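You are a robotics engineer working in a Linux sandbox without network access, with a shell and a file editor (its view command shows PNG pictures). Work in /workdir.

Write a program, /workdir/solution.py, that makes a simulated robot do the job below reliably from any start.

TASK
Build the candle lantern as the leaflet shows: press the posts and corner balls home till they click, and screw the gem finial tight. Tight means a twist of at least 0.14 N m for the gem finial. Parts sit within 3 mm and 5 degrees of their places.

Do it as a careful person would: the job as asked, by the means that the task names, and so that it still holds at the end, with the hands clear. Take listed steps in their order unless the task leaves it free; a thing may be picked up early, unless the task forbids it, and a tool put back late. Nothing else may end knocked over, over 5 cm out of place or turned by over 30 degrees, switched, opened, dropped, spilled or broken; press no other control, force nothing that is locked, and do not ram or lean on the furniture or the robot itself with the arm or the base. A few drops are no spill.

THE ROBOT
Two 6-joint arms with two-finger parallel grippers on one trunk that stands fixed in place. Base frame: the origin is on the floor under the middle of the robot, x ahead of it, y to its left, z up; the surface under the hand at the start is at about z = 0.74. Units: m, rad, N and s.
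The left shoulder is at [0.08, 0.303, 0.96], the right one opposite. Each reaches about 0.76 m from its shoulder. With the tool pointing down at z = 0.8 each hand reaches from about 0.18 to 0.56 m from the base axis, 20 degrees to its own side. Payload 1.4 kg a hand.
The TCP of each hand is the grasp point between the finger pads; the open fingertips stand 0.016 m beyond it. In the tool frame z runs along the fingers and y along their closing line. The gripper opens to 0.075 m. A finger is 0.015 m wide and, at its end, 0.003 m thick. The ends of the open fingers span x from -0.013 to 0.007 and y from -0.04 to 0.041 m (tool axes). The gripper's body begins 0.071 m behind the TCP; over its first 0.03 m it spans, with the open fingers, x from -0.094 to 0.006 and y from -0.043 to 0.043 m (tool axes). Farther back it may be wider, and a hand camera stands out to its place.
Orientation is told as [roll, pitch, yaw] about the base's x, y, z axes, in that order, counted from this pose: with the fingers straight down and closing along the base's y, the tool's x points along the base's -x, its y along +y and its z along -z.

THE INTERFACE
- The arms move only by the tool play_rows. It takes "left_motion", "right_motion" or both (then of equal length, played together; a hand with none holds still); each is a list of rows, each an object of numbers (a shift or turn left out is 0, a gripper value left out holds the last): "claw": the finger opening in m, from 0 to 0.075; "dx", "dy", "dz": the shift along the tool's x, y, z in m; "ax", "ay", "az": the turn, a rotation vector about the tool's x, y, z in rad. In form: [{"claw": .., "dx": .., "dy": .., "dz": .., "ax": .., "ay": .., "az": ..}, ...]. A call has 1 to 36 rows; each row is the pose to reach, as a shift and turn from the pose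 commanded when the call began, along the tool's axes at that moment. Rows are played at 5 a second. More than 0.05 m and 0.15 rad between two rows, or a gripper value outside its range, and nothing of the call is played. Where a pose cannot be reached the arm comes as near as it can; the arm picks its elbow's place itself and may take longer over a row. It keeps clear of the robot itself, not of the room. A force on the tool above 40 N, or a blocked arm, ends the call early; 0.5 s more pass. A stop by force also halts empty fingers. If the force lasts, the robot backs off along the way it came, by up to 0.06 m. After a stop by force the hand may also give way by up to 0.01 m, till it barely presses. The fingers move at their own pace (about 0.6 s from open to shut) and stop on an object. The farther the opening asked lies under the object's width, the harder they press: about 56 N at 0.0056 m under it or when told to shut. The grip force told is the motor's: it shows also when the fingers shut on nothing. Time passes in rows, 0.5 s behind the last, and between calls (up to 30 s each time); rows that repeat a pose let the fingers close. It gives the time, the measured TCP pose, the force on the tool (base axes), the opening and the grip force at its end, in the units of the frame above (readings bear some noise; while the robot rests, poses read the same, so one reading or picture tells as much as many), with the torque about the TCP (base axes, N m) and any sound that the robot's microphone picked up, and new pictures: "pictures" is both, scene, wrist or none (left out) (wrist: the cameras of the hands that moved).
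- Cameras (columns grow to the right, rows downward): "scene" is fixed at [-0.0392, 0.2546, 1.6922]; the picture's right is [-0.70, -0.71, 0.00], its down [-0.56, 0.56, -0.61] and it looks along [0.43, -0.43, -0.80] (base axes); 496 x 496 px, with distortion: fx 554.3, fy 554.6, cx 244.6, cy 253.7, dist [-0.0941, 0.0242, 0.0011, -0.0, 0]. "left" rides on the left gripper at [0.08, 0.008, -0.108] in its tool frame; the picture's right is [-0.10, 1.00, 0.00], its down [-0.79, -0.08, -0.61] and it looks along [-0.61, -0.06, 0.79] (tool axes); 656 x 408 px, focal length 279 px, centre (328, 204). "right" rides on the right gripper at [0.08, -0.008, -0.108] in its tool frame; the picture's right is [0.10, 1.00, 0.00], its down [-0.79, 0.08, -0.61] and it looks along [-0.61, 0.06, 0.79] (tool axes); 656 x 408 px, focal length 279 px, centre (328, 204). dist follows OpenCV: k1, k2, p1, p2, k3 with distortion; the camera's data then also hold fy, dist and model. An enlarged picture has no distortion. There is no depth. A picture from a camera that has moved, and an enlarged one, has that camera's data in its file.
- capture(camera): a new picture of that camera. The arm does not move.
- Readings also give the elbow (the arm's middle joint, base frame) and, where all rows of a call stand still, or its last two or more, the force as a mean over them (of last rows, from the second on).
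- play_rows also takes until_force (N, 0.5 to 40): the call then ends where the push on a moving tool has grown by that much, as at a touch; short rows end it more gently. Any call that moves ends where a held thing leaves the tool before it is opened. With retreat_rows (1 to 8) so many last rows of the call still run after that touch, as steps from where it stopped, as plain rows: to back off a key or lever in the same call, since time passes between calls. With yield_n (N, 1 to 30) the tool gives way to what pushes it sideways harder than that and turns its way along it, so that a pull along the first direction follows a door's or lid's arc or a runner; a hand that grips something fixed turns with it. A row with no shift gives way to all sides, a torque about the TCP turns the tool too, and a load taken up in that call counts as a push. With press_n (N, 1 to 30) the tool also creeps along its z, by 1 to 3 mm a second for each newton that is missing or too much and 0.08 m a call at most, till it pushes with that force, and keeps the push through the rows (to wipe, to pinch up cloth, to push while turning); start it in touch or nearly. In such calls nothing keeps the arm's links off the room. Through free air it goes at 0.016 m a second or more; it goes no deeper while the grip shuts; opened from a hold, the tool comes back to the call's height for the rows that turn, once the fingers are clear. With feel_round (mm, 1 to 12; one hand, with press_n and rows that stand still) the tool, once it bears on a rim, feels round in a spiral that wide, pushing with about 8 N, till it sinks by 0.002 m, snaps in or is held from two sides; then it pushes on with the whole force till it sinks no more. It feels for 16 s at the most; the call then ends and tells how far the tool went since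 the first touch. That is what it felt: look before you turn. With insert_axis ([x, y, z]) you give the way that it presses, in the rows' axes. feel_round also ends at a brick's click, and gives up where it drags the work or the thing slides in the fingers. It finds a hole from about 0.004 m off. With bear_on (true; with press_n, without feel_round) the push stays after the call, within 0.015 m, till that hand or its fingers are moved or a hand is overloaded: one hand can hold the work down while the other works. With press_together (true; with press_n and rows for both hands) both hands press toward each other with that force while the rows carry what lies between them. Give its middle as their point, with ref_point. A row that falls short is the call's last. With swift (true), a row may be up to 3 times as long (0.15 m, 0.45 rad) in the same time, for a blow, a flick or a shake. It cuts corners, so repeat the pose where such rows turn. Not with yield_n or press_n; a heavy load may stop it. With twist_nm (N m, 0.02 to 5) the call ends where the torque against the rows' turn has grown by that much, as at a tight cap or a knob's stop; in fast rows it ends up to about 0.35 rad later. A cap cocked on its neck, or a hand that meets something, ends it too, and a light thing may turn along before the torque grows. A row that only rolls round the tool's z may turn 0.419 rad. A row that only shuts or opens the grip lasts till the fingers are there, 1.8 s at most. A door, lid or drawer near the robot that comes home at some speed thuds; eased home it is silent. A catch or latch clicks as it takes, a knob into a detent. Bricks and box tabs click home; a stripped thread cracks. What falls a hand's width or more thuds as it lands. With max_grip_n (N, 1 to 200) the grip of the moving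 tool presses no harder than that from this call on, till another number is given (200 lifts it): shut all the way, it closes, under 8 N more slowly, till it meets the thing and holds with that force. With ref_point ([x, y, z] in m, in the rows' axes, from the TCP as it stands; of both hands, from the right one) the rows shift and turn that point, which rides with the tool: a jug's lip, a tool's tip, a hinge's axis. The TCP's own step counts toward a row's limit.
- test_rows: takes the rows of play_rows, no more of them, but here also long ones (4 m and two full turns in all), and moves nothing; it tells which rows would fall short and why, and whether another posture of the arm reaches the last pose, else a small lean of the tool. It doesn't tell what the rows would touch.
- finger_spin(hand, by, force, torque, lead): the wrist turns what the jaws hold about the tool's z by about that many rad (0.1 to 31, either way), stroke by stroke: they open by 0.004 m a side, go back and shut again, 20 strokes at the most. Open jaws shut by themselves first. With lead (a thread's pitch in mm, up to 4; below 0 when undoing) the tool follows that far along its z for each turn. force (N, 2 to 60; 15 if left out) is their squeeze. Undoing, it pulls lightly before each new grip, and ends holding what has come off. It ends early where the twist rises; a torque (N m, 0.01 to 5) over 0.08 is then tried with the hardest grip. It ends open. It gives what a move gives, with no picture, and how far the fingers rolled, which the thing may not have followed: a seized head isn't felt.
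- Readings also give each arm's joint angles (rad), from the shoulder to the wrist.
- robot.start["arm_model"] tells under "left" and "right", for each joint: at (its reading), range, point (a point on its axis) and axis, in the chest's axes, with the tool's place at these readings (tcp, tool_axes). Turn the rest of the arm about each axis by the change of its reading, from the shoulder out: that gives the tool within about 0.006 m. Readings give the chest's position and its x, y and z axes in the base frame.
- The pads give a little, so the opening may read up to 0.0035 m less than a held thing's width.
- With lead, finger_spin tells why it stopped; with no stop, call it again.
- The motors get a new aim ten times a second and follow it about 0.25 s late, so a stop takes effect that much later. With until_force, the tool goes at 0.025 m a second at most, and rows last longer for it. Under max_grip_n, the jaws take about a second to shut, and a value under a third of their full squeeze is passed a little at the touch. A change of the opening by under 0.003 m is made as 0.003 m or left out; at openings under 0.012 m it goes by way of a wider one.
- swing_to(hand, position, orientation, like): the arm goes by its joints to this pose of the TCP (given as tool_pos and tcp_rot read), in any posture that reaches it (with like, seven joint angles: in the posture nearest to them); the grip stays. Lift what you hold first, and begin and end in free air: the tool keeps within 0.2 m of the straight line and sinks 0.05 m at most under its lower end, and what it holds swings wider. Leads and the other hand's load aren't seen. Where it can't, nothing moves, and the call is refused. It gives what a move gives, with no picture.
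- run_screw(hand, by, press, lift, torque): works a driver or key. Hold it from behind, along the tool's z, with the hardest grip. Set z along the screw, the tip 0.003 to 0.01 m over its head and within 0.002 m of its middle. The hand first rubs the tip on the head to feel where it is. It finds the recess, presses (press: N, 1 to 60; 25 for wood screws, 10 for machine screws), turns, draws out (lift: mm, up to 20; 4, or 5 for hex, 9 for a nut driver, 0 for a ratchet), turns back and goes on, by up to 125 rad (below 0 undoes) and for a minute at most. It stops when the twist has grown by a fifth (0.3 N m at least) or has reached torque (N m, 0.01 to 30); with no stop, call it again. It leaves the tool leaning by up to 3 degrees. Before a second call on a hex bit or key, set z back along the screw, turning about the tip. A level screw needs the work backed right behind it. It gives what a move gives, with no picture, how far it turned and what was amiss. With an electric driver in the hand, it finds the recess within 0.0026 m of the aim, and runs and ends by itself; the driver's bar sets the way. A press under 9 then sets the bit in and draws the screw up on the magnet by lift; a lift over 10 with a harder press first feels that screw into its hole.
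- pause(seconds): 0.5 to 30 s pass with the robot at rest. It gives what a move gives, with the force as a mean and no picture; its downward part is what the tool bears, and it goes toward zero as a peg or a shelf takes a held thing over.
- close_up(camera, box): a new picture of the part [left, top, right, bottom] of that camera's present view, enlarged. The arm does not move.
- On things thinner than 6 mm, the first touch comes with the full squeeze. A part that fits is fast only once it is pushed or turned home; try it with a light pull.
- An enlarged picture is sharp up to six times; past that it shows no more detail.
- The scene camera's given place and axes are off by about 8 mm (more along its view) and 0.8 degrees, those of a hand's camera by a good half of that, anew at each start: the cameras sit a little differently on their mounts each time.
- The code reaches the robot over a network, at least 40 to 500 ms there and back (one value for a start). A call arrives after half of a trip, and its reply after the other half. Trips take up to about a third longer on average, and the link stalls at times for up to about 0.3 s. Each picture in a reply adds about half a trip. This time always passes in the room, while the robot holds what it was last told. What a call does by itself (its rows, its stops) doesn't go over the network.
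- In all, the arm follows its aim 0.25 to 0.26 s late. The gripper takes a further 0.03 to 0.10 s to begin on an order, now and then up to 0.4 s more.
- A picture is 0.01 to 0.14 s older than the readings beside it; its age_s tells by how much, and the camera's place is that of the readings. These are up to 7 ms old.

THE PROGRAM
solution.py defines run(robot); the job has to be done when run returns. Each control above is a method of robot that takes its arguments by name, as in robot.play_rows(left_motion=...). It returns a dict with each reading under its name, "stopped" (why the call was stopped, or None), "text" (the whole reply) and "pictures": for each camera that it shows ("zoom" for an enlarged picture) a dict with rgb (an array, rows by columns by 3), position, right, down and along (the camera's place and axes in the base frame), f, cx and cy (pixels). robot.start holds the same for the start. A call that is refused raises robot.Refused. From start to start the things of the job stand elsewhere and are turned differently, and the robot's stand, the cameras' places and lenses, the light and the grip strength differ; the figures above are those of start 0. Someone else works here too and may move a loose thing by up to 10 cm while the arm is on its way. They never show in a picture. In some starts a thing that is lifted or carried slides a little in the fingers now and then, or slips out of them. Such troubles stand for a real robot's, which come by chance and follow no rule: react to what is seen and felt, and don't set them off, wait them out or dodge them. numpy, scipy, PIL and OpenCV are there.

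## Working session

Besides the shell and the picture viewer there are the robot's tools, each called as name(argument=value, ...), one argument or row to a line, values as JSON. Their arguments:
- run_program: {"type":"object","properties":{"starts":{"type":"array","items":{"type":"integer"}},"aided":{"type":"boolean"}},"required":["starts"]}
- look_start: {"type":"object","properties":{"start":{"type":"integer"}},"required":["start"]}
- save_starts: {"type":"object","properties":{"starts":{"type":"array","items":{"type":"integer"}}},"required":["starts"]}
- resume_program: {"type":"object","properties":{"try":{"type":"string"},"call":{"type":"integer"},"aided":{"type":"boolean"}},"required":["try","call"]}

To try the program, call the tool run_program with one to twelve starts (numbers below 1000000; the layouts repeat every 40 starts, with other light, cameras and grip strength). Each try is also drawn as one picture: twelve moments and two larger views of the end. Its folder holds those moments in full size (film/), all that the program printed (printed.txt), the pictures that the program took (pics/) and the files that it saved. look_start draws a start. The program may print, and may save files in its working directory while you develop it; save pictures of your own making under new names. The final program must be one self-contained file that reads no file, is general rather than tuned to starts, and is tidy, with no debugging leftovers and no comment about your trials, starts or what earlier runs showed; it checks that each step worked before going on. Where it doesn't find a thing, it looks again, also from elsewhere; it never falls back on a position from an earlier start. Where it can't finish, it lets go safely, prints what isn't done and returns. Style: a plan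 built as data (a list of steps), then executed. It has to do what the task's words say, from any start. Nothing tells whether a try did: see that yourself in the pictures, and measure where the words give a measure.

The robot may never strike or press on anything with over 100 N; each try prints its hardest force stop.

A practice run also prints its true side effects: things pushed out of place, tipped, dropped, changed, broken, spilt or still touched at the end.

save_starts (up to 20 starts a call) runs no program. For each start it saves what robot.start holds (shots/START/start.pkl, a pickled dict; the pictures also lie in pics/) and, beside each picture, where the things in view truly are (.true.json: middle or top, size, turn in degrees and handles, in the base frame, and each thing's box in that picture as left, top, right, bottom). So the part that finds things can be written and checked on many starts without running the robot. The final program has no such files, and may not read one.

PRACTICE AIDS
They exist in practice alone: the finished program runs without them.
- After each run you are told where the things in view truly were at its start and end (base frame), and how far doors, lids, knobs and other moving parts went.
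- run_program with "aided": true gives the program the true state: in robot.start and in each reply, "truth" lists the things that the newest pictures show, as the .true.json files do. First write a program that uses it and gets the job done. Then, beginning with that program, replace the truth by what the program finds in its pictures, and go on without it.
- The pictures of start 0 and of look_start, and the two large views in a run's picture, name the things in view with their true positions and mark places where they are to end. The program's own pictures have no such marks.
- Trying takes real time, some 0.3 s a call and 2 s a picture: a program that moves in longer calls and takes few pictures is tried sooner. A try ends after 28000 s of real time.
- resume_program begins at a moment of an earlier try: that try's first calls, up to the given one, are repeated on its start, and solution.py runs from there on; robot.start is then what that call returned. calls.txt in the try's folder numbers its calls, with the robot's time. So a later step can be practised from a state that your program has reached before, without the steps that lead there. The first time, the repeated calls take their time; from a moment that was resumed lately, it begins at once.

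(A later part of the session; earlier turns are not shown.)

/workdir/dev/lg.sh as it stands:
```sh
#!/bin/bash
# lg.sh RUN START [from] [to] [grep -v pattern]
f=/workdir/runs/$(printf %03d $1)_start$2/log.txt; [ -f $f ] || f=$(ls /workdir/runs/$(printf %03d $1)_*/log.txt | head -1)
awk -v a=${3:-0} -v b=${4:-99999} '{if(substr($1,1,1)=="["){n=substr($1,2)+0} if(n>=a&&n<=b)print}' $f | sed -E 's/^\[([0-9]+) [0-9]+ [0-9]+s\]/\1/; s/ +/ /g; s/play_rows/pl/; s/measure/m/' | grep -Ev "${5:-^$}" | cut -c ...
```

run_program(
  starts=[146,147,148,149,160,161,162,163,164,165],
)

```text
start 146: the program ran to its end; ended at 1871 s after 1587 calls; force stops 0; side effects: none; picture: runs/050_start146/film.png
truly, at the start (base frame, m): lantern plinth middle [0.387, -0.153, 0.753], turned 59.0 degrees; mirror pane middle [0.293, 0.133, 0.797], turned -91.0 degrees; lattice pane middle [0.361, 0.131, 0.797], turned -91.0 degrees; lattice pane middle [0.429, 0.13, 0.797], turned -91.0 degrees; lattice pane middle [0.497, 0.129, 0.797], turned -91.0 degrees; candle cup middle [0.248, -0.305, 0.758], turned 142.0 degrees; battery candle middle [0.347, -0.511, 0.781], turned -6.0 degrees; top frame middle [0.453, -0.375, 0.759], turned -90.0 degrees; lantern roof middle [0.496, -0.542, 0.774], turned -81.0 degrees; grooved post middle [0.292, 0.013, 0.808], turned -91.0 degrees; grooved post middle [0.36, 0.011, 0.808], turned -91.0 degrees; grooved post middle [0.428, 0.01, 0.808], turned -91.0 degrees; grooved post middle [0.496, 0.009, 0.808], turned -91.0 degrees; gem finial middle [0.292, -0.498, 0.76], turned 7.0 degrees; corner ball middle [0.412, -0.586, 0.75], turned -11.0 degrees; corner ball middle [0.416, -0.467, 0.758], turned 170.0 degrees
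truly, at the end (base frame, m): lantern plinth middle [0.386, -0.151, 0.753], turned 59.0 degrees; mirror pane middle [0.43, -0.177, 0.809], turned -121.0 degrees; lattice pane middle [0.412, -0.108, 0.809], turned 150.0 degrees; lattice pane middle [0.362, -0.194, 0.809], turned 150.0 degrees; candle cup middle [0.385, -0.151, 0.772], turned 129.0 degrees; battery candle middle [0.385, -0.152, 0.797], turned 61.0 degrees; top frame middle [0.386, -0.151, 0.871], turned -31.0 degrees; lantern roof middle [0.386, -0.152, 0.895], turned -31.0 degrees; grooved post middle [0.404, -0.22, 0.808], turned 150.0 degrees; grooved post middle [0.318, -0.168, 0.808], turned -121.0 degrees; gem finial middle [0.386, -0.152, 0.924], turned 175.0 degrees; corner ball middle [0.404, -0.224, 0.885], turned -62.0 degrees; corner ball middle [0.313, -0.169, 0.885], turned -70.0 degrees; corner ball middle [0.459, -0.134, 0.885], turned -126.0 degrees; corner ball middle [0.368, -0.078, 0.885], turned -126.0 degrees; roof board middle [0.408, -0.43, 0.758], turned -90.0 degrees
calls 1587 done 20 854 no camera shows seat for frame

start 147: the program ran to its end; ended at 1490 s after 1364 calls; force stops 0; side effects: none; picture: runs/050_start147/film.png
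truly, at the start (base frame, m): lantern plinth middle [0.346, -0.103, 0.753], turned 120.0 degrees; mirror pane middle [0.299, 0.189, 0.797], turned -93.0 degrees; lattice pane middle [0.367, 0.186, 0.797], turned -93.0 degrees; lattice pane middle [0.434, 0.182, 0.797], turned -93.0 degrees; lattice pane middle [0.502, 0.178, 0.797], turned -93.0 degrees; candle cup middle [0.27, -0.267, 0.76], turned -152.0 degrees; battery candle middle [0.405, -0.56, 0.759], turned -6.0 degrees; top frame middle [0.453, -0.325, 0.759], turned -90.0 degrees; lantern roof middle [0.504, -0.45, 0.774], turned 99.0 degrees; grooved post middle [0.294, 0.07, 0.808], turned -93.0 degrees; grooved post middle [0.361, 0.066, 0.808], turned -93.0 degrees; grooved post middle [0.429, 0.062, 0.808], turned -93.0 degrees; grooved post middle [0.497, 0.058, 0.808], turned -93.0 degrees; gem finial middle [0.24, -0.474, 0.755], turned 41.0 degrees; corner ball middle [0.417, -0.433, 0.758], turned -74.0 degrees; corner ball middle [0.37, -0.457, 0.758], turned -43.0 degrees
truly, at the end (base frame, m): lantern plinth middle [0.347, -0.102, 0.753], turned 120.0 degrees; lattice pane middle [0.303, -0.126, 0.809], turned -60.0 degrees; top frame middle [0.347, -0.102, 0.871], turned 29.0 degrees; lantern roof middle [0.347, -0.102, 0.895], turned -151.0 degrees; grooved post middle [0.415, -0.12, 0.808], turned -150.0 degrees; grooved post middle [0.279, -0.083, 0.808], turned -150.0 degrees; grooved post middle [0.329, -0.17, 0.808], turned -150.0 degrees; gem finial middle [0.347, -0.102, 0.924], turned -80.0 degrees; corner ball middle [0.327, -0.174, 0.885], turned -14.0 degrees; corner ball middle [0.367, -0.029, 0.885], turned 167.0 degrees; corner ball middle [0.275, -0.081, 0.885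], turned -29.0 degrees; corner ball middle [0.419, -0.122, 0.885], turned -31.0 degrees; roof board middle [0.408, -0.38, 0.758], turned -90.0 degrees
calls 1364 done 20 1112 finial is not where it should be

start 148: the program ran to its end; ended at 1810 s after 1433 calls; force stops 0; side effects: none; picture: runs/050_start148/film.png
truly, at the start (base frame, m): lantern plinth middle [0.458, -0.094, 0.753], turned -138.0 degrees; mirror pane middle [0.398, 0.17, 0.797], turned -90.0 degrees; lattice pane middle [0.466, 0.17, 0.797], turned -90.0 degrees; lattice pane middle [0.534, 0.17, 0.797], turned -90.0 degrees; lattice pane middle [0.602, 0.17, 0.797], turned -90.0 degrees; candle cup middle [0.407, -0.239, 0.758], turned 76.0 degrees; battery candle middle [0.406, -0.503, 0.781], turned 171.0 degrees; top frame middle [0.549, -0.331, 0.759], turned -109.0 degrees; lantern roof middle [0.592, -0.478, 0.774], turned -95.0 degrees; grooved post middle [0.4, 0.05, 0.808], turned -90.0 degrees; grooved post middle [0.468, 0.05, 0.808], turned -90.0 degrees; grooved post middle [0.536, 0.05, 0.808], turned -90.0 degrees; grooved post middle [0.604, 0.05, 0.808], turned -90.0 degrees; gem finial middle [0.379, -0.435, 0.76], turned 25.0 degrees; corner ball middle [0.438, -0.443, 0.758], turned 32.0 degrees; corner ball middle [0.437, -0.307, 0.758], turned -30.0 degrees
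truly, at the end (base frame, m): lantern plinth middle [0.381, -0.12, 0.753], turned -162.0 degrees; lattice pane middle [0.397, -0.168, 0.809], turned -161.0 degrees; lattice pane middle [0.335, -0.137, 0.809], turned -71.0 degrees; candle cup middle [0.382, -0.121, 0.772], turned -113.0 degrees; battery candle middle [0.381, -0.121, 0.797], turned 69.0 degrees; top frame middle [0.381, -0.12, 0.871], turned -72.0 degrees; lantern roof middle [0.382, -0.12, 0.895], turned -73.0 degrees; grooved post middle [0.318, -0.089, 0.808], turned -164.0 degrees; grooved post middle [0.35, -0.184, 0.808], turned -162.0 degrees; gem finial middle [0.382, -0.12, 0.924], turned 175.0 degrees; corner ball middle [0.315, -0.086, 0.885], turned -100.0 degrees; corner ball middle [0.416, -0.054, 0.885], turned 137.0 degrees; roof board middle [0.524, -0.39, 0.758], turned -95.0 degrees
calls 1433 done 20 1096 ball 2 is not where it should be

start 149: the program ran to its end; ended at 1916 s after 1405 calls; force stops 0; side effects: none; picture: runs/050_start149/film.png
truly, at the start (base frame, m): lantern plinth middle [0.325, -0.12, 0.753], turned -61.0 degrees; mirror pane middle [0.241, 0.157, 0.797], turned -86.0 degrees; lattice pane middle [0.309, 0.162, 0.797], turned -86.0 degrees; lattice pane middle [0.376, 0.167, 0.797], turned -86.0 degrees; lattice pane middle [0.444, 0.172, 0.797], turned -86.0 degrees; candle cup middle [0.268, -0.288, 0.76], turned -122.0 degrees; battery candle middle [0.209, -0.361, 0.781], turned -84.0 degrees; top frame middle [0.403, -0.325, 0.759], turned -90.0 degrees; lantern roof middle [0.436, -0.452, 0.774], turned 7.0 degrees; grooved post middle [0.252, 0.037, 0.808], turned -86.0 degrees; grooved post middle [0.319,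 0.042, 0.808], turned -86.0 degrees; grooved post middle [0.387, 0.048, 0.808], turned -86.0 degrees; grooved post middle [0.455, 0.053, 0.808], turned -86.0 degrees; gem finial middle [0.189, -0.477, 0.755], turned 133.0 degrees; corner ball middle [0.291, -0.43, 0.758], turned 69.0 degrees; corner ball middle [0.284, -0.381, 0.758], turned -153.0 degrees
truly, at the end (base frame, m): lantern plinth middle [0.324, -0.119, 0.753], turned -62.0 degrees; mirror pane middle [0.368, -0.095, 0.809], turned 119.0 degrees; lattice pane middle [0.301, -0.076, 0.809], turned -152.0 degrees; lattice pane middle [0.349, -0.163, 0.809], turned -151.0 degrees; lattice pane middle [0.28, -0.143, 0.809], turned -62.0 degrees; candle cup middle [0.324, -0.119, 0.772], turned -120.0 degrees; battery candle middle [0.324, -0.119, 0.797], turned -111.0 degrees; top frame middle [0.324, -0.119, 0.871], turned 118.0 degrees; lantern roof middle [0.324, -0.12, 0.895], turned -152.0 degrees; grooved post middle [0.392, -0.14, 0.808], turned -152.0 degrees; grooved post middle [0.344, -0.052, 0.808], turned -151.0 degrees; grooved post middle [0.256, -0.099, 0.808], turned 28.0 degrees; grooved post middle [0.304, -0.187, 0.808], turned -62.0 degrees; gem finial middle [0.324, -0.12, 0.924], turned -36.0 degrees; corner ball middle [0.253, -0.097, 0.885], turned -142.0 degrees; corner ball middle [0.302, -0.191, 0.885], turned -112.0 degrees
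calls 1405 done 20 518 no camera shows seat for pane 1; 853 frame lies otherwise than it seemed

start 160: the program ran to its end; ended at 1880 s after 1428 calls; force stops 0; side effects: none; picture: runs/050_start160/film.png
truly, at the start (base frame, m): lantern plinth middle [0.487, -0.206, 0.753], turned -164.0 degrees; mirror pane middle [0.289, 0.076, 0.797], turned -87.0 degrees; lattice pane middle [0.357, 0.079, 0.797], turned -87.0 degrees; lattice pane middle [0.425, 0.082, 0.797], turned -87.0 degrees; lattice pane middle [0.493, 0.085, 0.797], turned -87.0 degrees; candle cup middle [0.275, -0.359, 0.76], turned 64.0 degrees; battery candle middle [0.289, -0.499, 0.781], turned -176.0 degrees; top frame middle [0.437, -0.395, 0.759], turned -15.0 degrees; lantern roof middle [0.483, -0.562, 0.774], turned -90.0 degrees; grooved post middle [0.296, -0.044, 0.808], turned -87.0 degrees; grooved post middle [0.364, -0.041, 0.808], turned -87.0 degrees; grooved post middle [0.432, -0.038, 0.808], turned -87.0 degrees; grooved post middle [0.5, -0.035, 0.808], turned -87.0 degrees; gem finial middle [0.298, -0.585, 0.76], turned -90.0 degrees; corner ball middle [0.247, -0.548, 0.751], turned 23.0 degrees; corner ball middle [0.358, -0.52, 0.758], turned 5.0 degrees
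truly, at the end (base frame, m): lantern plinth middle [0.378, -0.221, 0.753], turned -152.0 degrees; mirror pane middle [0.422, -0.198, 0.809], turned 119.0 degrees; lattice pane middle [0.354, -0.176, 0.809], turned -152.0 degrees; lattice pane middle [0.402, -0.265, 0.809], turned -152.0 degrees; lattice pane middle [0.334, -0.245, 0.809], turned -61.0 degrees; top frame middle [0.377, -0.221, 0.871], turned -152.0 degrees; lantern roof middle [0.377, -0.222, 0.895], turned -62.0 degrees; grooved post middle [0.398, -0.153, 0.808], turned 118.0 degrees; grooved post middle [0.445, -0.241, 0.808], turned 119.0 degrees; grooved post middle [0.31, -0.201, 0.808], turned -62.0 degrees; grooved post middle [0.357, -0.289, 0.808], turned -62.0 degrees; gem finial middle [0.377, -0.222, 0.924], turned 9.0 degrees; corner ball middle [0.306, -0.199, 0.885], turned 64.0 degrees; corner ball middle [0.449, -0.243, 0.885], turned 58.0 degrees; roof board middle [0.408, -0.48, 0.758], turned -90.0 degrees
calls 1428 done 20 693 no camera shows seat for pane 3

start 161: the program ran to its end; ended at 1753 s after 1421 calls; force stops 0; side effects: none; picture: runs/050_start161/film.png
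truly, at the start (base frame, m): lantern plinth middle [0.4, -0.217, 0.753], turned -141.0 degrees; mirror pane middle [0.356, 0.061, 0.797], turned -85.0 degrees; lattice pane middle [0.424, 0.067, 0.797], turned -85.0 degrees; lattice pane middle [0.492, 0.072, 0.797], turned -85.0 degrees; lattice pane middle [0.56, 0.077, 0.797], turned -85.0 degrees; candle cup middle [0.353, -0.395, 0.76], turned -90.0 degrees; battery candle middle [0.353, -0.475, 0.781], turned -90.0 degrees; top frame middle [0.503, -0.425, 0.759], turned -90.0 degrees; lantern roof middle [0.533, -0.562, 0.774], turned -90.0 degrees; grooved post middle [0.367, -0.058, 0.808], turned -85.0 degrees; grooved post middle [0.435, -0.053, 0.808], turned -85.0 degrees; grooved post middle [0.503, -0.048, 0.808], turned -85.0 degrees; grooved post middle [0.571, -0.042, 0.808], turned -85.0 degrees; gem finial middle [0.315, -0.529, 0.76], turned -54.0 degrees; corner ball middle [0.268, -0.476, 0.75], turned 72.0 degrees; corner ball middle [0.448, -0.645, 0.75], turned -109.0 degrees
truly, at the end (base frame, m): lantern plinth middle [0.382, -0.224, 0.753], turned -153.0 degrees; mirror pane middle [0.427, -0.202, 0.809], turned 117.0 degrees; lattice pane middle [0.361, -0.179, 0.809], turned -153.0 degrees; candle cup middle [0.381, -0.224, 0.772], turned -62.0 degrees; top frame middle [0.382, -0.224, 0.871], turned -64.0 degrees; lantern roof middle [0.383, -0.225, 0.895], turned -64.0 degrees; grooved post middle [0.404, -0.157, 0.808], turned 117.0 degrees; grooved post middle [0.449, -0.246, 0.808], turned -62.0 degrees; grooved post middle [0.315, -0.202, 0.808], turned 116.0 degrees; grooved post middle [0.36, -0.291, 0.808], turned -63.0 degrees; gem finial middle [0.383, -0.225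, 0.924], turned 49.0 degrees; corner ball middle [0.311, -0.2, 0.885], turned 131.0 degrees; corner ball middle [0.358, -0.295, 0.885], turned 151.0 degrees; corner ball middle [0.453, -0.249, 0.885], turned 23.0 degrees; corner ball middle [0.407, -0.153, 0.885], turned -107.0 degrees; roof board middle [0.458, -0.48, 0.758], turned -90.0 degrees
calls 1421 done 20 598 no camera shows seat for pane 2

start 162: the program ran to its end; ended at 1558 s after 1330 calls; force stops 0; side effects: none; picture: runs/050_start162/film.png
truly, at the start (base frame, m): lantern plinth middle [0.4, -0.069, 0.753], turned -82.0 degrees; mirror pane middle [0.326, 0.182, 0.797], turned -88.0 degrees; lattice pane middle [0.394, 0.184, 0.797], turned -88.0 degrees; lattice pane middle [0.462, 0.186, 0.797], turned -88.0 degrees; lattice pane middle [0.53, 0.188, 0.797], turned -88.0 degrees; candle cup middle [0.343, -0.502, 0.76], turned 61.0 degrees; battery candle middle [0.478, -0.48, 0.781], turned -25.0 degrees; top frame middle [0.48, -0.285, 0.759], turned 88.0 degrees; lantern roof middle [0.564, -0.488, 0.774], turned 5.0 degrees; grooved post middle [0.331, 0.062, 0.808], turned -88.0 degrees; grooved post middle [0.399, 0.064, 0.808], turned -88.0 degrees; grooved post middle [0.467, 0.066, 0.808], turned -88.0 degrees; grooved post middle [0.535, 0.068, 0.808], turned -88.0 degrees; gem finial middle [0.314, -0.419, 0.76], turned -87.0 degrees; corner ball middle [0.507, -0.398, 0.758], turned 72.0 degrees; corner ball middle [0.266, -0.358, 0.75], turned 103.0 degrees
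truly, at the end (base frame, m): lantern plinth middle [0.346, -0.075, 0.753], turned -70.0 degrees; lattice pane middle [0.364, -0.122, 0.809], turned -161.0 degrees; lattice pane middle [0.298, -0.091, 0.809], turned -70.0 degrees; top frame middle [0.346, -0.075, 0.871], turned 110.0 degrees; lantern roof middle [0.345, -0.076, 0.895], turned 20.0 degrees; grooved post middle [0.316, -0.139, 0.808], turned -162.0 degrees; gem finial middle [0.345, -0.076, 0.924], turned -135.0 degrees; corner ball middle [0.413, -0.107, 0.885], turned -60.0 degrees; corner ball middle [0.313, -0.143, 0.885], turned 104.0 degrees; corner ball middle [0.278, -0.043, 0.885], turned 143.0 degrees; corner ball middle [0.378, -0.008, 0.885], turned -157.0 degrees; roof board middle [0.461, -0.378, 0.758], turned -90.0 degrees
calls 1330 done 20

start 163: the program ran to its end; ended at 1568 s after 1384 calls; force stops 0; side effects: none; picture: runs/050_start163/film.png
truly, at the start (base frame, m): lantern plinth middle [0.377, -0.105, 0.753], turned 30.0 degrees; mirror pane middle [0.25, 0.169, 0.797], turned -90.0 degrees; lattice pane middle [0.318, 0.169, 0.797], turned -90.0 degrees; lattice pane middle [0.386, 0.17, 0.797], turned -90.0 degrees; lattice pane middle [0.454, 0.171, 0.797], turned -90.0 degrees; candle cup middle [0.248, -0.285, 0.76], turned -147.0 degrees; battery candle middle [0.241, -0.382, 0.781], turned -22.0 degrees; top frame middle [0.39, -0.297, 0.759], turned 76.0 degrees; lantern roof middle [0.463, -0.474, 0.774], turned -89.0 degrees; grooved post middle [0.253, 0.049, 0.808], turned -90.0 degrees; grooved post middle [0.321, 0.049, 0.808], turned -90.0 degrees; grooved post middle [0.389, 0.05, 0.808], turned -90.0 degrees; grooved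 post middle [0.457, 0.051, 0.808], turned -90.0 degrees; gem finial middle [0.221, -0.462, 0.76], turned -90.0 degrees; corner ball middle [0.35, -0.465, 0.758], turned 141.0 degrees; corner ball middle [0.305, -0.422, 0.758], turned -80.0 degrees
truly, at the end (base frame, m): lantern plinth middle [0.37, -0.09, 0.753], turned 30.0 degrees; mirror pane middle [0.414, -0.065, 0.809], turned -60.0 degrees; lattice pane middle [0.345, -0.047, 0.809], turned -150.0 degrees; lattice pane middle [0.396, -0.133, 0.809], turned -150.0 degrees; lattice pane middle [0.326, -0.115, 0.809], turned -60.0 degrees; candle cup middle [0.369, -0.09, 0.772], turned 106.0 degrees; battery candle middle [0.37, -0.09, 0.797], turned -5.0 degrees; top frame middle [0.369, -0.09, 0.871], turned -150.0 degrees; lantern roof middle [0.369, -0.09, 0.895], turned -60.0 degrees; grooved post middle [0.438, -0.108, 0.808], turned -150.0 degrees; grooved post middle [0.387, -0.022, 0.808], turned -151.0 degrees; grooved post middle [0.301, -0.072, 0.808], turned -60.0 degrees; grooved post middle [0.352, -0.159, 0.808], turned -58.0 degrees; gem finial middle [0.369, -0.09, 0.924], turned 13.0 degrees; corner ball middle [0.389, -0.017, 0.885], turned -57.0 degrees; corner ball middle [0.35, -0.162, 0.885], turned 11.0 degrees
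calls 1384 done 20

start 164: the program ran to its end; ended at 1829 s after 1432 calls; force stops 0; side effects: none; picture: runs/050_start164/film.png
truly, at the start (base frame, m): lantern plinth middle [0.511, -0.227, 0.753], turned -9.0 degrees; mirror pane middle [0.333, 0.087, 0.797], turned -90.0 degrees; lattice pane middle [0.401, 0.087, 0.797], turned -90.0 degrees; lattice pane middle [0.469, 0.088, 0.797], turned -90.0 degrees; lattice pane middle [0.537, 0.088, 0.797], turned -90.0 degrees; candle cup middle [0.319, -0.394, 0.76], turned -111.0 degrees; battery candle middle [0.294, -0.47, 0.777], turned 43.0 degrees; top frame middle [0.504, -0.415, 0.759], turned -87.0 degrees; lantern roof middle [0.541, -0.55, 0.774], turned -87.0 degrees; grooved post middle [0.335, -0.033, 0.808], turned -90.0 degrees; grooved post middle [0.403, -0.033, 0.808], turned -90.0 degrees; grooved post middle [0.471, -0.032, 0.808], turned -90.0 degrees; grooved post middle [0.539, -0.032, 0.808], turned -90.0 degrees; gem finial middle [0.464, -0.53, 0.76], turned 70.0 degrees; corner ball middle [0.472, -0.591, 0.758], turned -165.0 degrees; corner ball middle [0.272, -0.566, 0.75], turned -1.0 degrees
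truly, at the end (base frame, m): lantern plinth middle [0.394, -0.234, 0.753], turned -11.0 degrees; mirror pane middle [0.443, -0.243, 0.809], turned -101.0 degrees; lattice pane middle [0.404, -0.185, 0.809], turned 169.0 degrees; lattice pane middle [0.385, -0.283, 0.809], turned 169.0 degrees; lattice pane middle [0.345, -0.225, 0.809], turned -101.0 degrees; candle cup middle [0.393, -0.234, 0.772], turned -46.0 degrees; top frame middle [0.394, -0.234, 0.871], turned 168.0 degrees; lantern roof middle [0.394, -0.235, 0.895], turned -102.0 degrees; grooved post middle [0.452, -0.195, 0.808], turned -101.0 degrees; grooved post middle [0.433, -0.293, 0.808], turned 169.0 degrees; grooved post middle [0.354, -0.175, 0.808], turned -101.0 degrees; grooved post middle [0.335, -0.274, 0.808], turned -101.0 degrees; gem finial middle [0.394, -0.235, 0.924], turned -79.0 degrees; corner ball middle [0.457, -0.193, 0.885], turned 164.0 degrees; corner ball middle [0.353, -0.171, 0.885], turned -90.0 degrees; corner ball middle [0.331, -0.275, 0.885], turned -175.0 degrees
calls 1432 done 20 728 arm does not bring pane 3 into line with

start 165: the program ran to its end; ended at 1343 s after 1234 calls; force stops 0; side effects: none; picture: runs/050_start165/film.png
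truly, at the start (base frame, m): lantern plinth middle [0.446, -0.132, 0.753], turned -7.0 degrees; mirror pane middle [0.227, 0.16, 0.797], turned -87.0 degrees; lattice pane middle [0.295, 0.164, 0.797], turned -87.0 degrees; lattice pane middle [0.363, 0.168, 0.797], turned -87.0 degrees; lattice pane middle [0.43, 0.172, 0.797], turned -87.0 degrees; candle cup middle [0.198, -0.252, 0.758], turned -41.0 degrees; battery candle middle [0.253, -0.375, 0.781], turned -90.0 degrees; top frame middle [0.403, -0.299, 0.759], turned -172.0 degrees; lantern roof middle [0.446, -0.46, 0.774], turned -176.0 degrees; grooved post middle [0.235, 0.04, 0.808], turned -87.0 degrees; grooved post middle [0.303, 0.044, 0.808], turned -87.0 degrees; grooved post middle [0.371, 0.048, 0.808], turned -87.0 degrees; grooved post middle [0.439, 0.052, 0.808], turned -87.0 degrees; gem finial middle [0.241, -0.446, 0.76], turned 83.0 degrees; corner ball middle [0.303, -0.437, 0.758], turned 127.0 degrees; corner ball middle [0.317, -0.504, 0.758], turned 11.0 degrees
truly, at the end (base frame, m): lantern plinth middle [0.317, -0.088, 0.753], turned 17.0 degrees; lattice pane middle [0.331, -0.136, 0.809], turned -163.0 degrees; lattice pane middle [0.269, -0.102, 0.809], turned -73.0 degrees; battery candle middle [0.317, -0.088, 0.797], turned -87.0 degrees; top frame middle [0.316, -0.088, 0.871], turned 16.0 degrees; lantern roof middle [0.317, -0.088, 0.895], turned 16.0 degrees; grooved post middle [0.379, -0.121, 0.808], turned -73.0 degrees; grooved post middle [0.35, -0.026, 0.808], turned 17.0 degrees; grooved post middle [0.254, -0.055, 0.808], turned -73.0 degrees; grooved post middle [0.283, -0.151, 0.808], turned -164.0 degrees; gem finial middle [0.317, -0.088, 0.924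], turned -91.0 degrees; corner ball middle [0.28, -0.154, 0.885], turned -6.0 degrees; corner ball middle [0.251, -0.052, 0.885], turned -179.0 degrees; roof board middle [0.358, -0.38, 0.758], turned -90.0 degrees
calls 1234 done 20
```

```bash
cd /workdir; W=120 dev/lg.sh 50 146 835 856; echo; W=120 dev/lg.sh 50 149 503 520; echo;  W=120 dev/lg.sh 50 160 678 695; echo; W=120 dev/lg.sh 50 161 583 600
```

```text
835 m r post 2 None sup 0.00 seen 0.00 surp -1 moved [ 0. 0. 0. -0. 0. -0.] z4.5
836 m r post 4 None sup 0.72 seen 0.13 surp -1 moved [ 0. 0. 0. 0. -0. 0.] z4.1
837 m r post 1 None sup 0.00 seen 0.00 surp -1 moved [-0. -0. 0. -0. 0. -0.] z3.7
838 m r post 3 None sup 0.41 seen 0.21 surp -1 moved [ 0. -0. 0. 0. -0. -0.] z3.7
838 LOOKOUTS 532 [3.44 3.56 3.61 3.64]
840 pl l 23 [ 398.63 -391.13 68.6 67.56 -47.36 60.25] F[1. 2. 4.] T[ 0.13 0.11 -0.07] w10.1 
842 m r frame True sup 0.88 seen 0.59 surp 0 moved [-0. -0. 0. -0. -0. 0.] z1.4
843 m r plinth None sup 0.91 seen 0.06 surp -1 moved [0. 0. 0. 0. 0. 0.] z2.1
844 m r post 2 None sup 0.00 seen 0.00 surp -1 moved [ 0. 0. 0. -0. -0. -0.] z4.5
845 m r post 4 None sup 0.70 seen 0.12 surp -1 moved [-0. 0. 0. 0. -0. 0.] z4.1
846 m r post 1 None sup 0.00 seen 0.00 surp -1 moved [ 0. -0. 0. -0. 0. 0.] z3.7
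847 m r post 3 True sup 0.47 seen 0.23 surp 2 moved [ 1.4 -0.4 -0.3 -0. -0.1 -0.1] z3.7
848 m l plinth None sup 0.00 seen 0.00 surp -1 moved [ 0. 0. 0. 0. 0. -0.] z1.9
849 m l post 3 True sup 0.76 seen 0.31 surp 1 moved [ 0.2 0. 0.2 -0. 0. -0.1] z4.0
850 m l post 4 None sup 0.84 seen 0.18 surp -1 moved [ 0. 0. 0. -0. 0. 0.] z4.5
851 m l post 1 True sup 0.77 seen 0.36 surp 2 moved [ 2.7 -3.7 -0.4 0. 0.3 -3.5] z4.0
852 m l post 2 None sup 0.74 seen 0.14 surp -1 moved [ 0. 0. -0. 0. 0. 0.] z4.5
853 m l frame True sup 0.84 seen 0.63 surp 0 moved [ 0.1 -0.2 0.2 0. -0. -0. ] z2.6
853 ALIGN [-2.66 0.68 8.01 0.35 0.04 3.08] doubt 2.41
854 pl r 2 [ -0.04 -0.12 -10.5 -0.04 -0.03 -0.02] F[-3. -3. -3.] T[ 0.01 -0.07 0.01] w26.2 
854 TROUBLE top frame : no camera shows the seat for the frame
855 m r frame True sup 0.86 seen 0.59 surp 0 moved [-0. -0. -0. -0. 0. 0.] z1.4
855 PLACE costs [0.66 2.01 3.45]
856 pl l 23 [-112.31 373.45 -404.84 -67.99 47.35 -59.88] F[-0. -1. -1.] T[0.01 0.01 0.03] w10.1 

504 pl r 12 [ 175.64 12.35 -192.31 25.35 1.41 60.25] F[-0. 0. 1.] T[-0.07 0.04 0. ] w1.9 
504 LOOKOUTS 583 [3.35 3.6 3.7 3.83]
506 pl l 14 [ 302.34 -243.74 65.15 36.53 -5.21 71.52] F[-1. 0. 0.] T[0.01 0.04 0.04] w14.3 
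508 m r pane 1 True sup 0.56 seen 0.63 surp 1 moved [ 0.5 0.3 -0.5 0.1 -0.2 -0.1] z1.5
509 m r plinth None sup 0.68 seen 0.02 surp -1 moved [ 0. -0. -0. -0. 0. -0.] z2.6
510 m r post 3 None sup 0.00 seen 0.00 surp -1 moved [ 0. -0. 0. 0. -0. 0.] z4.5
511 m r post 2 True sup 0.77 seen 0.55 surp 4 moved [ 1.2 -2.2 0.2 -0. -0. -0.3] z3.6
512 m l plinth True sup 0.72 seen 0.46 surp 1 moved [ 0.6 -0.5 -0. -0.1 -0.1 -0.1] z3.2
513 m l post 2 True sup 0.78 seen 0.75 surp 1 moved [-0.1 0.1 -0.2 -0. 0. 0.1] z4.4
514 m l post 3 True sup 0.85 seen 0.79 surp 1 moved [ 0.2 -0.2 -0.2 -0. 0.1 0. ] z4.2
515 m l post 1 True sup 0.61 seen 0.31 surp 0 moved [-0.1 -0. -0. 0. -0. 0. ] z4.5
516 m l post 4 True sup 0.73 seen 0.53 surp 4 moved [-0.6 -0.5 -0. 0.1 0. -4.3] z4.5
517 m l pane 1 True sup 0.71 seen 0.89 surp 7 moved [-3. -2. 2.1 -0.4 0.8 0.1] z3.0
517 ALIGN [-10.18 4.08 24.05 0.31 0.1 3.35] doubt 2.06
518 pl r 1 [ 0.06 -0.4 0.15 0.1 -0.06 0.15] F[-1. 0. 1.] T[0. 0.05 0.02] w1.9 
518 TROUBLE left lattice pane : no camera shows the seat for the pane 1
519 m r pane 1 True sup 0.54 seen 0.62 surp 1 moved [ 0.6 0.3 -0.4 0.1 -0.3 -0. ] z1.5
519 PLACE costs [ 3.09 1000000.41]
520 pl l 14 [ 82.34 282.8 -260.66 -36.77 5.2 -71.84] F[-1. -3. -3.] T[ 0.02 -0.09 0.03] w14.3 

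678 m l pane 3 True sup 0.74 seen 0.61 surp 2 moved [-0.3 0.7 -0.4 0.2 -0.1 0.3] z1.6
679 m l plinth None sup 0.00 seen 0.00 surp -1 moved [ 0. 0. 0. -0. 0. 0.] z1.4
680 m l post 3 None sup 0.00 seen 0.00 surp -1 moved [ 0. -0. 0. 0. -0. 0.] z4.5
681 m l post 4 True sup 0.83 seen 0.24 surp 0 moved [ 0.2 0.7 -1. 0.1 0.1 0. ] z3.6
682 m r plinth True sup 0.77 seen 0.39 surp 0 moved [-0.2 -0.1 -0.2 -0. 0. -0. ] z2.8
683 m r post 4 True sup 0.63 seen 0.75 surp 0 moved [ 0.1 0. 0.1 -0. -0. 0. ] z4.5
684 m r post 3 True sup 0.70 seen 0.75 surp 0 moved [ 0.1 0. 0.1 0. -0. 0. ] z4.5
685 m r post 2 True sup 0.67 seen 0.65 surp 1 moved [-0. -0.1 0.1 0. -0. 0. ] z4.5
686 m r post 1 None sup 0.49 seen 0.04 surp -1 moved [ 0. -0. -0. 0. -0. -0.] z4.5
687 m r pane 3 False sup 0.42 seen 0.76 surp -1 moved [-0. 0. -0. -0. -0. -0.] z2.5
688 m r pane 3 False sup 0.43 seen 0.76 surp -1 moved [ 0. 0. 0. 0. -0. 0.] z2.5
689 m r pane 3 False sup 0.42 seen 0.61 surp -1 moved [ 0. -0. 0. -0. 0. -0.] z2.9
690 m r pane 3 False sup 0.40 seen 0.75 surp -1 moved [0. 0. 0. 0. 0. 0.] z2.3
691 m r pane 3 False sup 0.28 seen 0.64 surp -1 moved [-0. 0. -0. -0. 0. 0.] z2.8
692 m r pane 3 False sup 0.38 seen 0.76 surp -1 moved [-0. 0. 0. 0. 0. 0.] z2.2
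692 ALIGN [-0.22 -0.51 7.28 0.2 -0.07 0.06] doubt 16.94
693 pl l 2 [-8.2 0.37 -7.99 0.06 -0.07 0.01] F[-2. 5. -2.] T[-0.08 0.01 0.05] w2.1 
693 TROUBLE front lattice pane : no camera shows the seat for the pane 3
694 m l pane 3 True sup 0.71 seen 0.62 surp 0 moved [-0.3 0.6 0. 0.6 0.2 0.1] z1.6
694 PLACE costs [ 4.98 1000001.66]
695 pl r 25 [222.47 24.81 -81.51 -0.48 39.93 154.59] F[-4. 6. -4.] T[-0.03 -0.06 0.04] w9.9 

584 pl r 14 [ 148.63 104.88 -319.42 50.18 -0.83 44.78] F[ 1. -1. 2.] T[0.02 0.07 0.06] w2.2 
584 LOOKOUTS 454 [3.48 3.72 4.04 4.05]
586 pl l 25 [ 410.48 -515.18 88.23 54.63 -10.37 47.29] F[1. 0. 0.] T[ 0.03 0.02 -0.08] w14.0 
588 m r pane 2 True sup 0.82 seen 0.54 surp 0 moved [-0.3 -0.1 -0.1 -0.1 0.2 0. ] z1.5
589 m r plinth None sup 0.00 seen 0.00 surp -1 moved [ 0. -0. 0. 0. 0. 0.] z1.8
590 m r post 4 None sup 0.00 seen 0.00 surp -1 moved [-0. 0. 0. 0. 0. 0.] z4.5
591 m r post 2 None sup 0.85 seen 0.20 surp -1 moved [ 0. 0. -0. 0. -0. -0.] z4.5
592 m l plinth None sup 0.91 seen 0.10 surp -1 moved [-0. 0. 0. 0. 0. -0.] z3.2
593 m l post 3 True sup 0.81 seen 0.44 surp 5 moved [-3.2 0.9 -0.4 0. -0. -0.3] z4.0
594 m l post 1 True sup 0.62 seen 0.51 surp 2 moved [-0.3 0.8 0.2 -0.1 0. 0.2] z3.1
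595 m l post 4 None sup 0.74 seen 0.22 surp -1 moved [ 0. -0. -0. 0. 0. 0.] z3.5
596 m l post 2 True sup 0.70 seen 0.27 surp 6 moved [ 0.5 0.6 0.8 -1. -0.7 3.9] z4.0
597 m l pane 2 True sup 0.75 seen 0.86 surp 2 moved [ 1.4 -1. 0.8 0.1 -0.4 -0.3] z2.5
597 ALIGN [-1.99 2.12 24.29 0.2 -0.17 -2.61] doubt 2.06
598 pl r 1 [ 0.61 -0.18 0.12 0.04 0.06 -0.07] F[3. 1. 2.] T[ 0. 0.01 -0.02] w2.2 
598 TROUBLE right lattice pane : no camera shows the seat for the pane 2
599 m r pane 2 True sup 0.80 seen 0.52 surp 0 moved [-0.2 -0.1 -0.1 -0. 0.1 0. ] z1.6
599 PLACE costs [ 4.49 1000001.68]
600 pl l 25 [ -42.41 387.63 -537.81 -54.53 10.72 -47.67] F[1. 3. 1.] T[0.07 0. 0.03] w14.0 
```

```bash
cd /workdir && W=140 dev/lg.sh 50 147 1106 1118; echo; W=140 dev/lg.sh 50 148 1088 1104; sed -n 150,176p src/j_grasps.py
```

```text
1106 pl r 3 [ 2.95 0.06 18.62 0.03 0.17 0.18] F[ 0. -1. 2.] T[ 0.05 0. -0.02] w26.9 
1107 pl r 5 [-0.39 1.13 21.33 -0.26 0.28 0.18] F[-1. 1. 4.] T[ 0.04 -0.02 0.02] w26.9 
1108 pl r 3 [-0.03 -0.09 5.22 -0. 0. -0. ] F[-0. 1. 7.] T[ 0.1 -0.02 -0.01] w26.9 
1109 pl r 13 [ 0.36 -1.65 -9.96 0.14 -0.17 -0.01] F[0. 2. 1.] T[-0.01 0.02 -0.01] w26.9 
1109 DOWN [ 0.04 -1.89 0.59 -0.11 -0.08 -0.1 ]
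1110 pl r 2 [0. 0. 0. 0. 0. 0.] F[-0. 1. 1.] T[-0.01 0.02 -0.03] w34.8 
1111 pl r 5 [ -0.06 -0.58 -39.85 0.29 -0.12 0.11] F[ 0. 0. -1.] T[ 0.02 0.02 -0.02] w34.8 
1112 m r finial False sup 0.22 seen 0.94 surp -1 moved [0. 0. 0. 0. 0. 0.] z4.5
1112 TROUBLE gem finial on its stud : the finial is not where it should be
1114 pl r 11 [ -71.61 107.34 -190.18 -1.13 2.43 59.08] F[-4. 1. -4.] T[ 0.01 -0.07 0.04] w13.9 
1115 m r plinth None sup 0.00 seen 0.00 surp -1 moved [-0. 0. 0. 0. 0. 0.] z1.0
1115 m r rack None sup 0.00 seen 0.00 surp -1 moved [ 0. 0. 0. -0. -0. 0.] z1.0
1115 m r tray True sup 0.80 seen 0.81 surp 14 moved [ 0.1 -6.1 0.3 -0.4 -0.2 -0.3] z1.0
1116 m r finial False sup 0.21 seen 0.94 surp -1 moved [ 0. 0. 0. 0. -0. 0.] z4.5
1117 examine finial sup 0.85 seen 0.95 col 0.87 [ 0.27 -0.57 0.75] tilt 0/0
1117 FRONT 199.15747412706875 197.95554164026495
1118 FETCH finial right cost 1.6 tilt 0 [ 0. 2. 21.] slant 0

1088 pl r 5 [ -0.22 -0.74 -36.2 0.4 0.01 -0.13] F[-2. -2. -2.] T[ 0.03 -0.04 -0.03] w29.5 
1089 m r frame True sup 0.92 seen 0.40 surp 0 moved [-0.3 -0.4 -0.1 -0. 0. 0.5] z1.7
1090 m r ball 1 True sup 0.79 seen 0.93 surp 0 moved [-0.1 0.2 0.2 0. -0. -0. ] z4.5
1090 SEATED [True] [-0.09 0.17 0.08 0. 0. 0. ]
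1090 CHECKPOINT near right ball
1091 FETCH ball 2 right cost 1.7 tilt 0 [ 1. 1.73 11.5 ] slant 0
1092 pl r 36 [399.45 60.03 95.17 4.89 -0.71 231.89] F[ 2. -1. 1.] T[0. 0.09 0.06] w35.6 
1093 pl r 3 [-33.19 6.48 20.31 0.82 0.15 12.77] F[-4. 3. 2.] T[-0.02 0.03 0.02] w35.6 
1094 m r ball 2 False sup 0.10 seen 0.79 surp -1 moved [-0. 0. 0. 0. -0. -0.] z4.5
1095 m r right True sup 0.83 seen 1.00 surp 0 moved [ 0. 0. 0. -0. -0. 0.] z2.6
1096 pl r 1 [-0.33 2.54 -2.31 -0.47 0.08 0.25] F[ 2. -1. 0.] T[-0.02 0.02 0.01] w35.6 
1096 TROUBLE near right ball : the ball 2 is not where it should be
1098 pl r 28 [ 3.02 -151.9 -177.81 38. -1.13 -181.55] F[ 3. 0. -0.] T[ 0.02 -0.06 -0.03] w13.7 
1099 m r plinth None sup 0.00 seen 0.00 surp -1 moved [-0. 0. 0. -0. 0. 0.] z1.0
1099 m r rack None sup 0.00 seen 0.00 surp -1 moved [-0. -0. -0. -0. 0. 0.] z1.0
1099 m r tray True sup 0.73 seen 0.63 surp 1 moved [-0.7 -0.5 0.7 0. -0. -0.1] z1.0
1100 m r ball 2 False sup 0.03 seen 0.94 surp -1 moved [-0. 0. 0. 0. 0. -0.] z4.5
1101 examine ball 2 sup 0.95 seen 0.94 col 1.00 [ 0.52 -0.45 0.76] tilt 0/0
1101 FRONT 291.8638806330875 205.6941784559308
1102 FETCH ball 2 right cost 3.0 tilt 4 [-1.73 -1. 11.5 ] slant 0
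1103 pl r 9 [ -94. -168.52 149.31 -4.49 -26.55 34.46] F[-7. 2. 0.] T[-0.02 -0.02 0.06] w35.6 
1104 m r ball 2 True sup 0.88 seen 0.93 surp 4 moved [ 0.5 -2.9 0.8 -0. -0.6 -0.2] z4.5
    rough = np.where(reached > 0.12, costs[best] + 0.012 / np.maximum(reached, 0.1) ** 2 + 4 * places[:, 2:3, 3], NEVER)
    where, which = cheapest(rough, 400, NEVER)
    total = (costs[best[which]] + room.costs(giver.chain, places[where] @ inv(part.T), giver.spheres(), least=15 * MM)
             + room.costs(taker.chain, places[where] @ options[best[which]], spheres_at(part.kind.width + GAPE),
                          [backed(0.045)], 15 * MM))
    return [Choice(cost, giver, [places[at] @ inv(part.T)], options[best[k]]) for cost, at, k in zip(total, where, which)]


def lookouts(rooms, arm, points, facing, screens, rng):
    """Tool poses from which the arm's camera sees the points, if it can along facing and past the screens (shape,
    pose), the best first."""
    count, camera, middle = 6000, arm.camera, points.mean(0)
    spots = camera.lens.rays(rng.uniform((90, 70), (570, 320), (count, 2))) * rng.uniform(0.19, 0.36, (count, 1))
    tools = np.tile(np.eye(4), (count, 1, 1))
    angles = rng.uniform((-0.9, -1.7, -3.2), (0.9, 1.7, 3.2), (count, 3))
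    tools[:, :3, :3] = Rotation.from_euler("xyz", angles).as_matrix() @ FINGERS_DOWN
    tools[:, :3, 3] = middle - np.einsum("nij,nj->ni", tools[:, :3, :3], moved(camera.T, spots))
    tools = tools[(arm.chain.solve(tools)[1] > 0.15) & (np.minimum(tools, tools @ camera.T)[:, 0, 3] > 0.14)]
    eyes = (tools @ camera.T)[:, :3, 3]
    costs = (12 * (1 - camera.covers(tools, points).mean(1)) + 6 * (1 - np.abs(unit(eyes - middle) @ facing))
             + 8 * np.linalg.norm(eyes - middle, axis=1) + 6 * rooms[0].blind(eyes, middle))
    best = np.argsort(costs)[:150]
    costs = costs[best] + sum(room.costs(arm.chain, tools[best], spheres_at(14 * MM), least=19 * MM) for room in rooms) / 2
    for shape, place in screens:
        costs += [6 * shape.hides(moved(inv(place), eye), moved(inv(place), points)).mean() for eye in eyes[best]]
    log("LOOKOUTS", len(tools), np.sort(costs)[:4])
    return [tools[best[k]] for k in np.argsort(costs)[:6] if costs[k] < 14]
```

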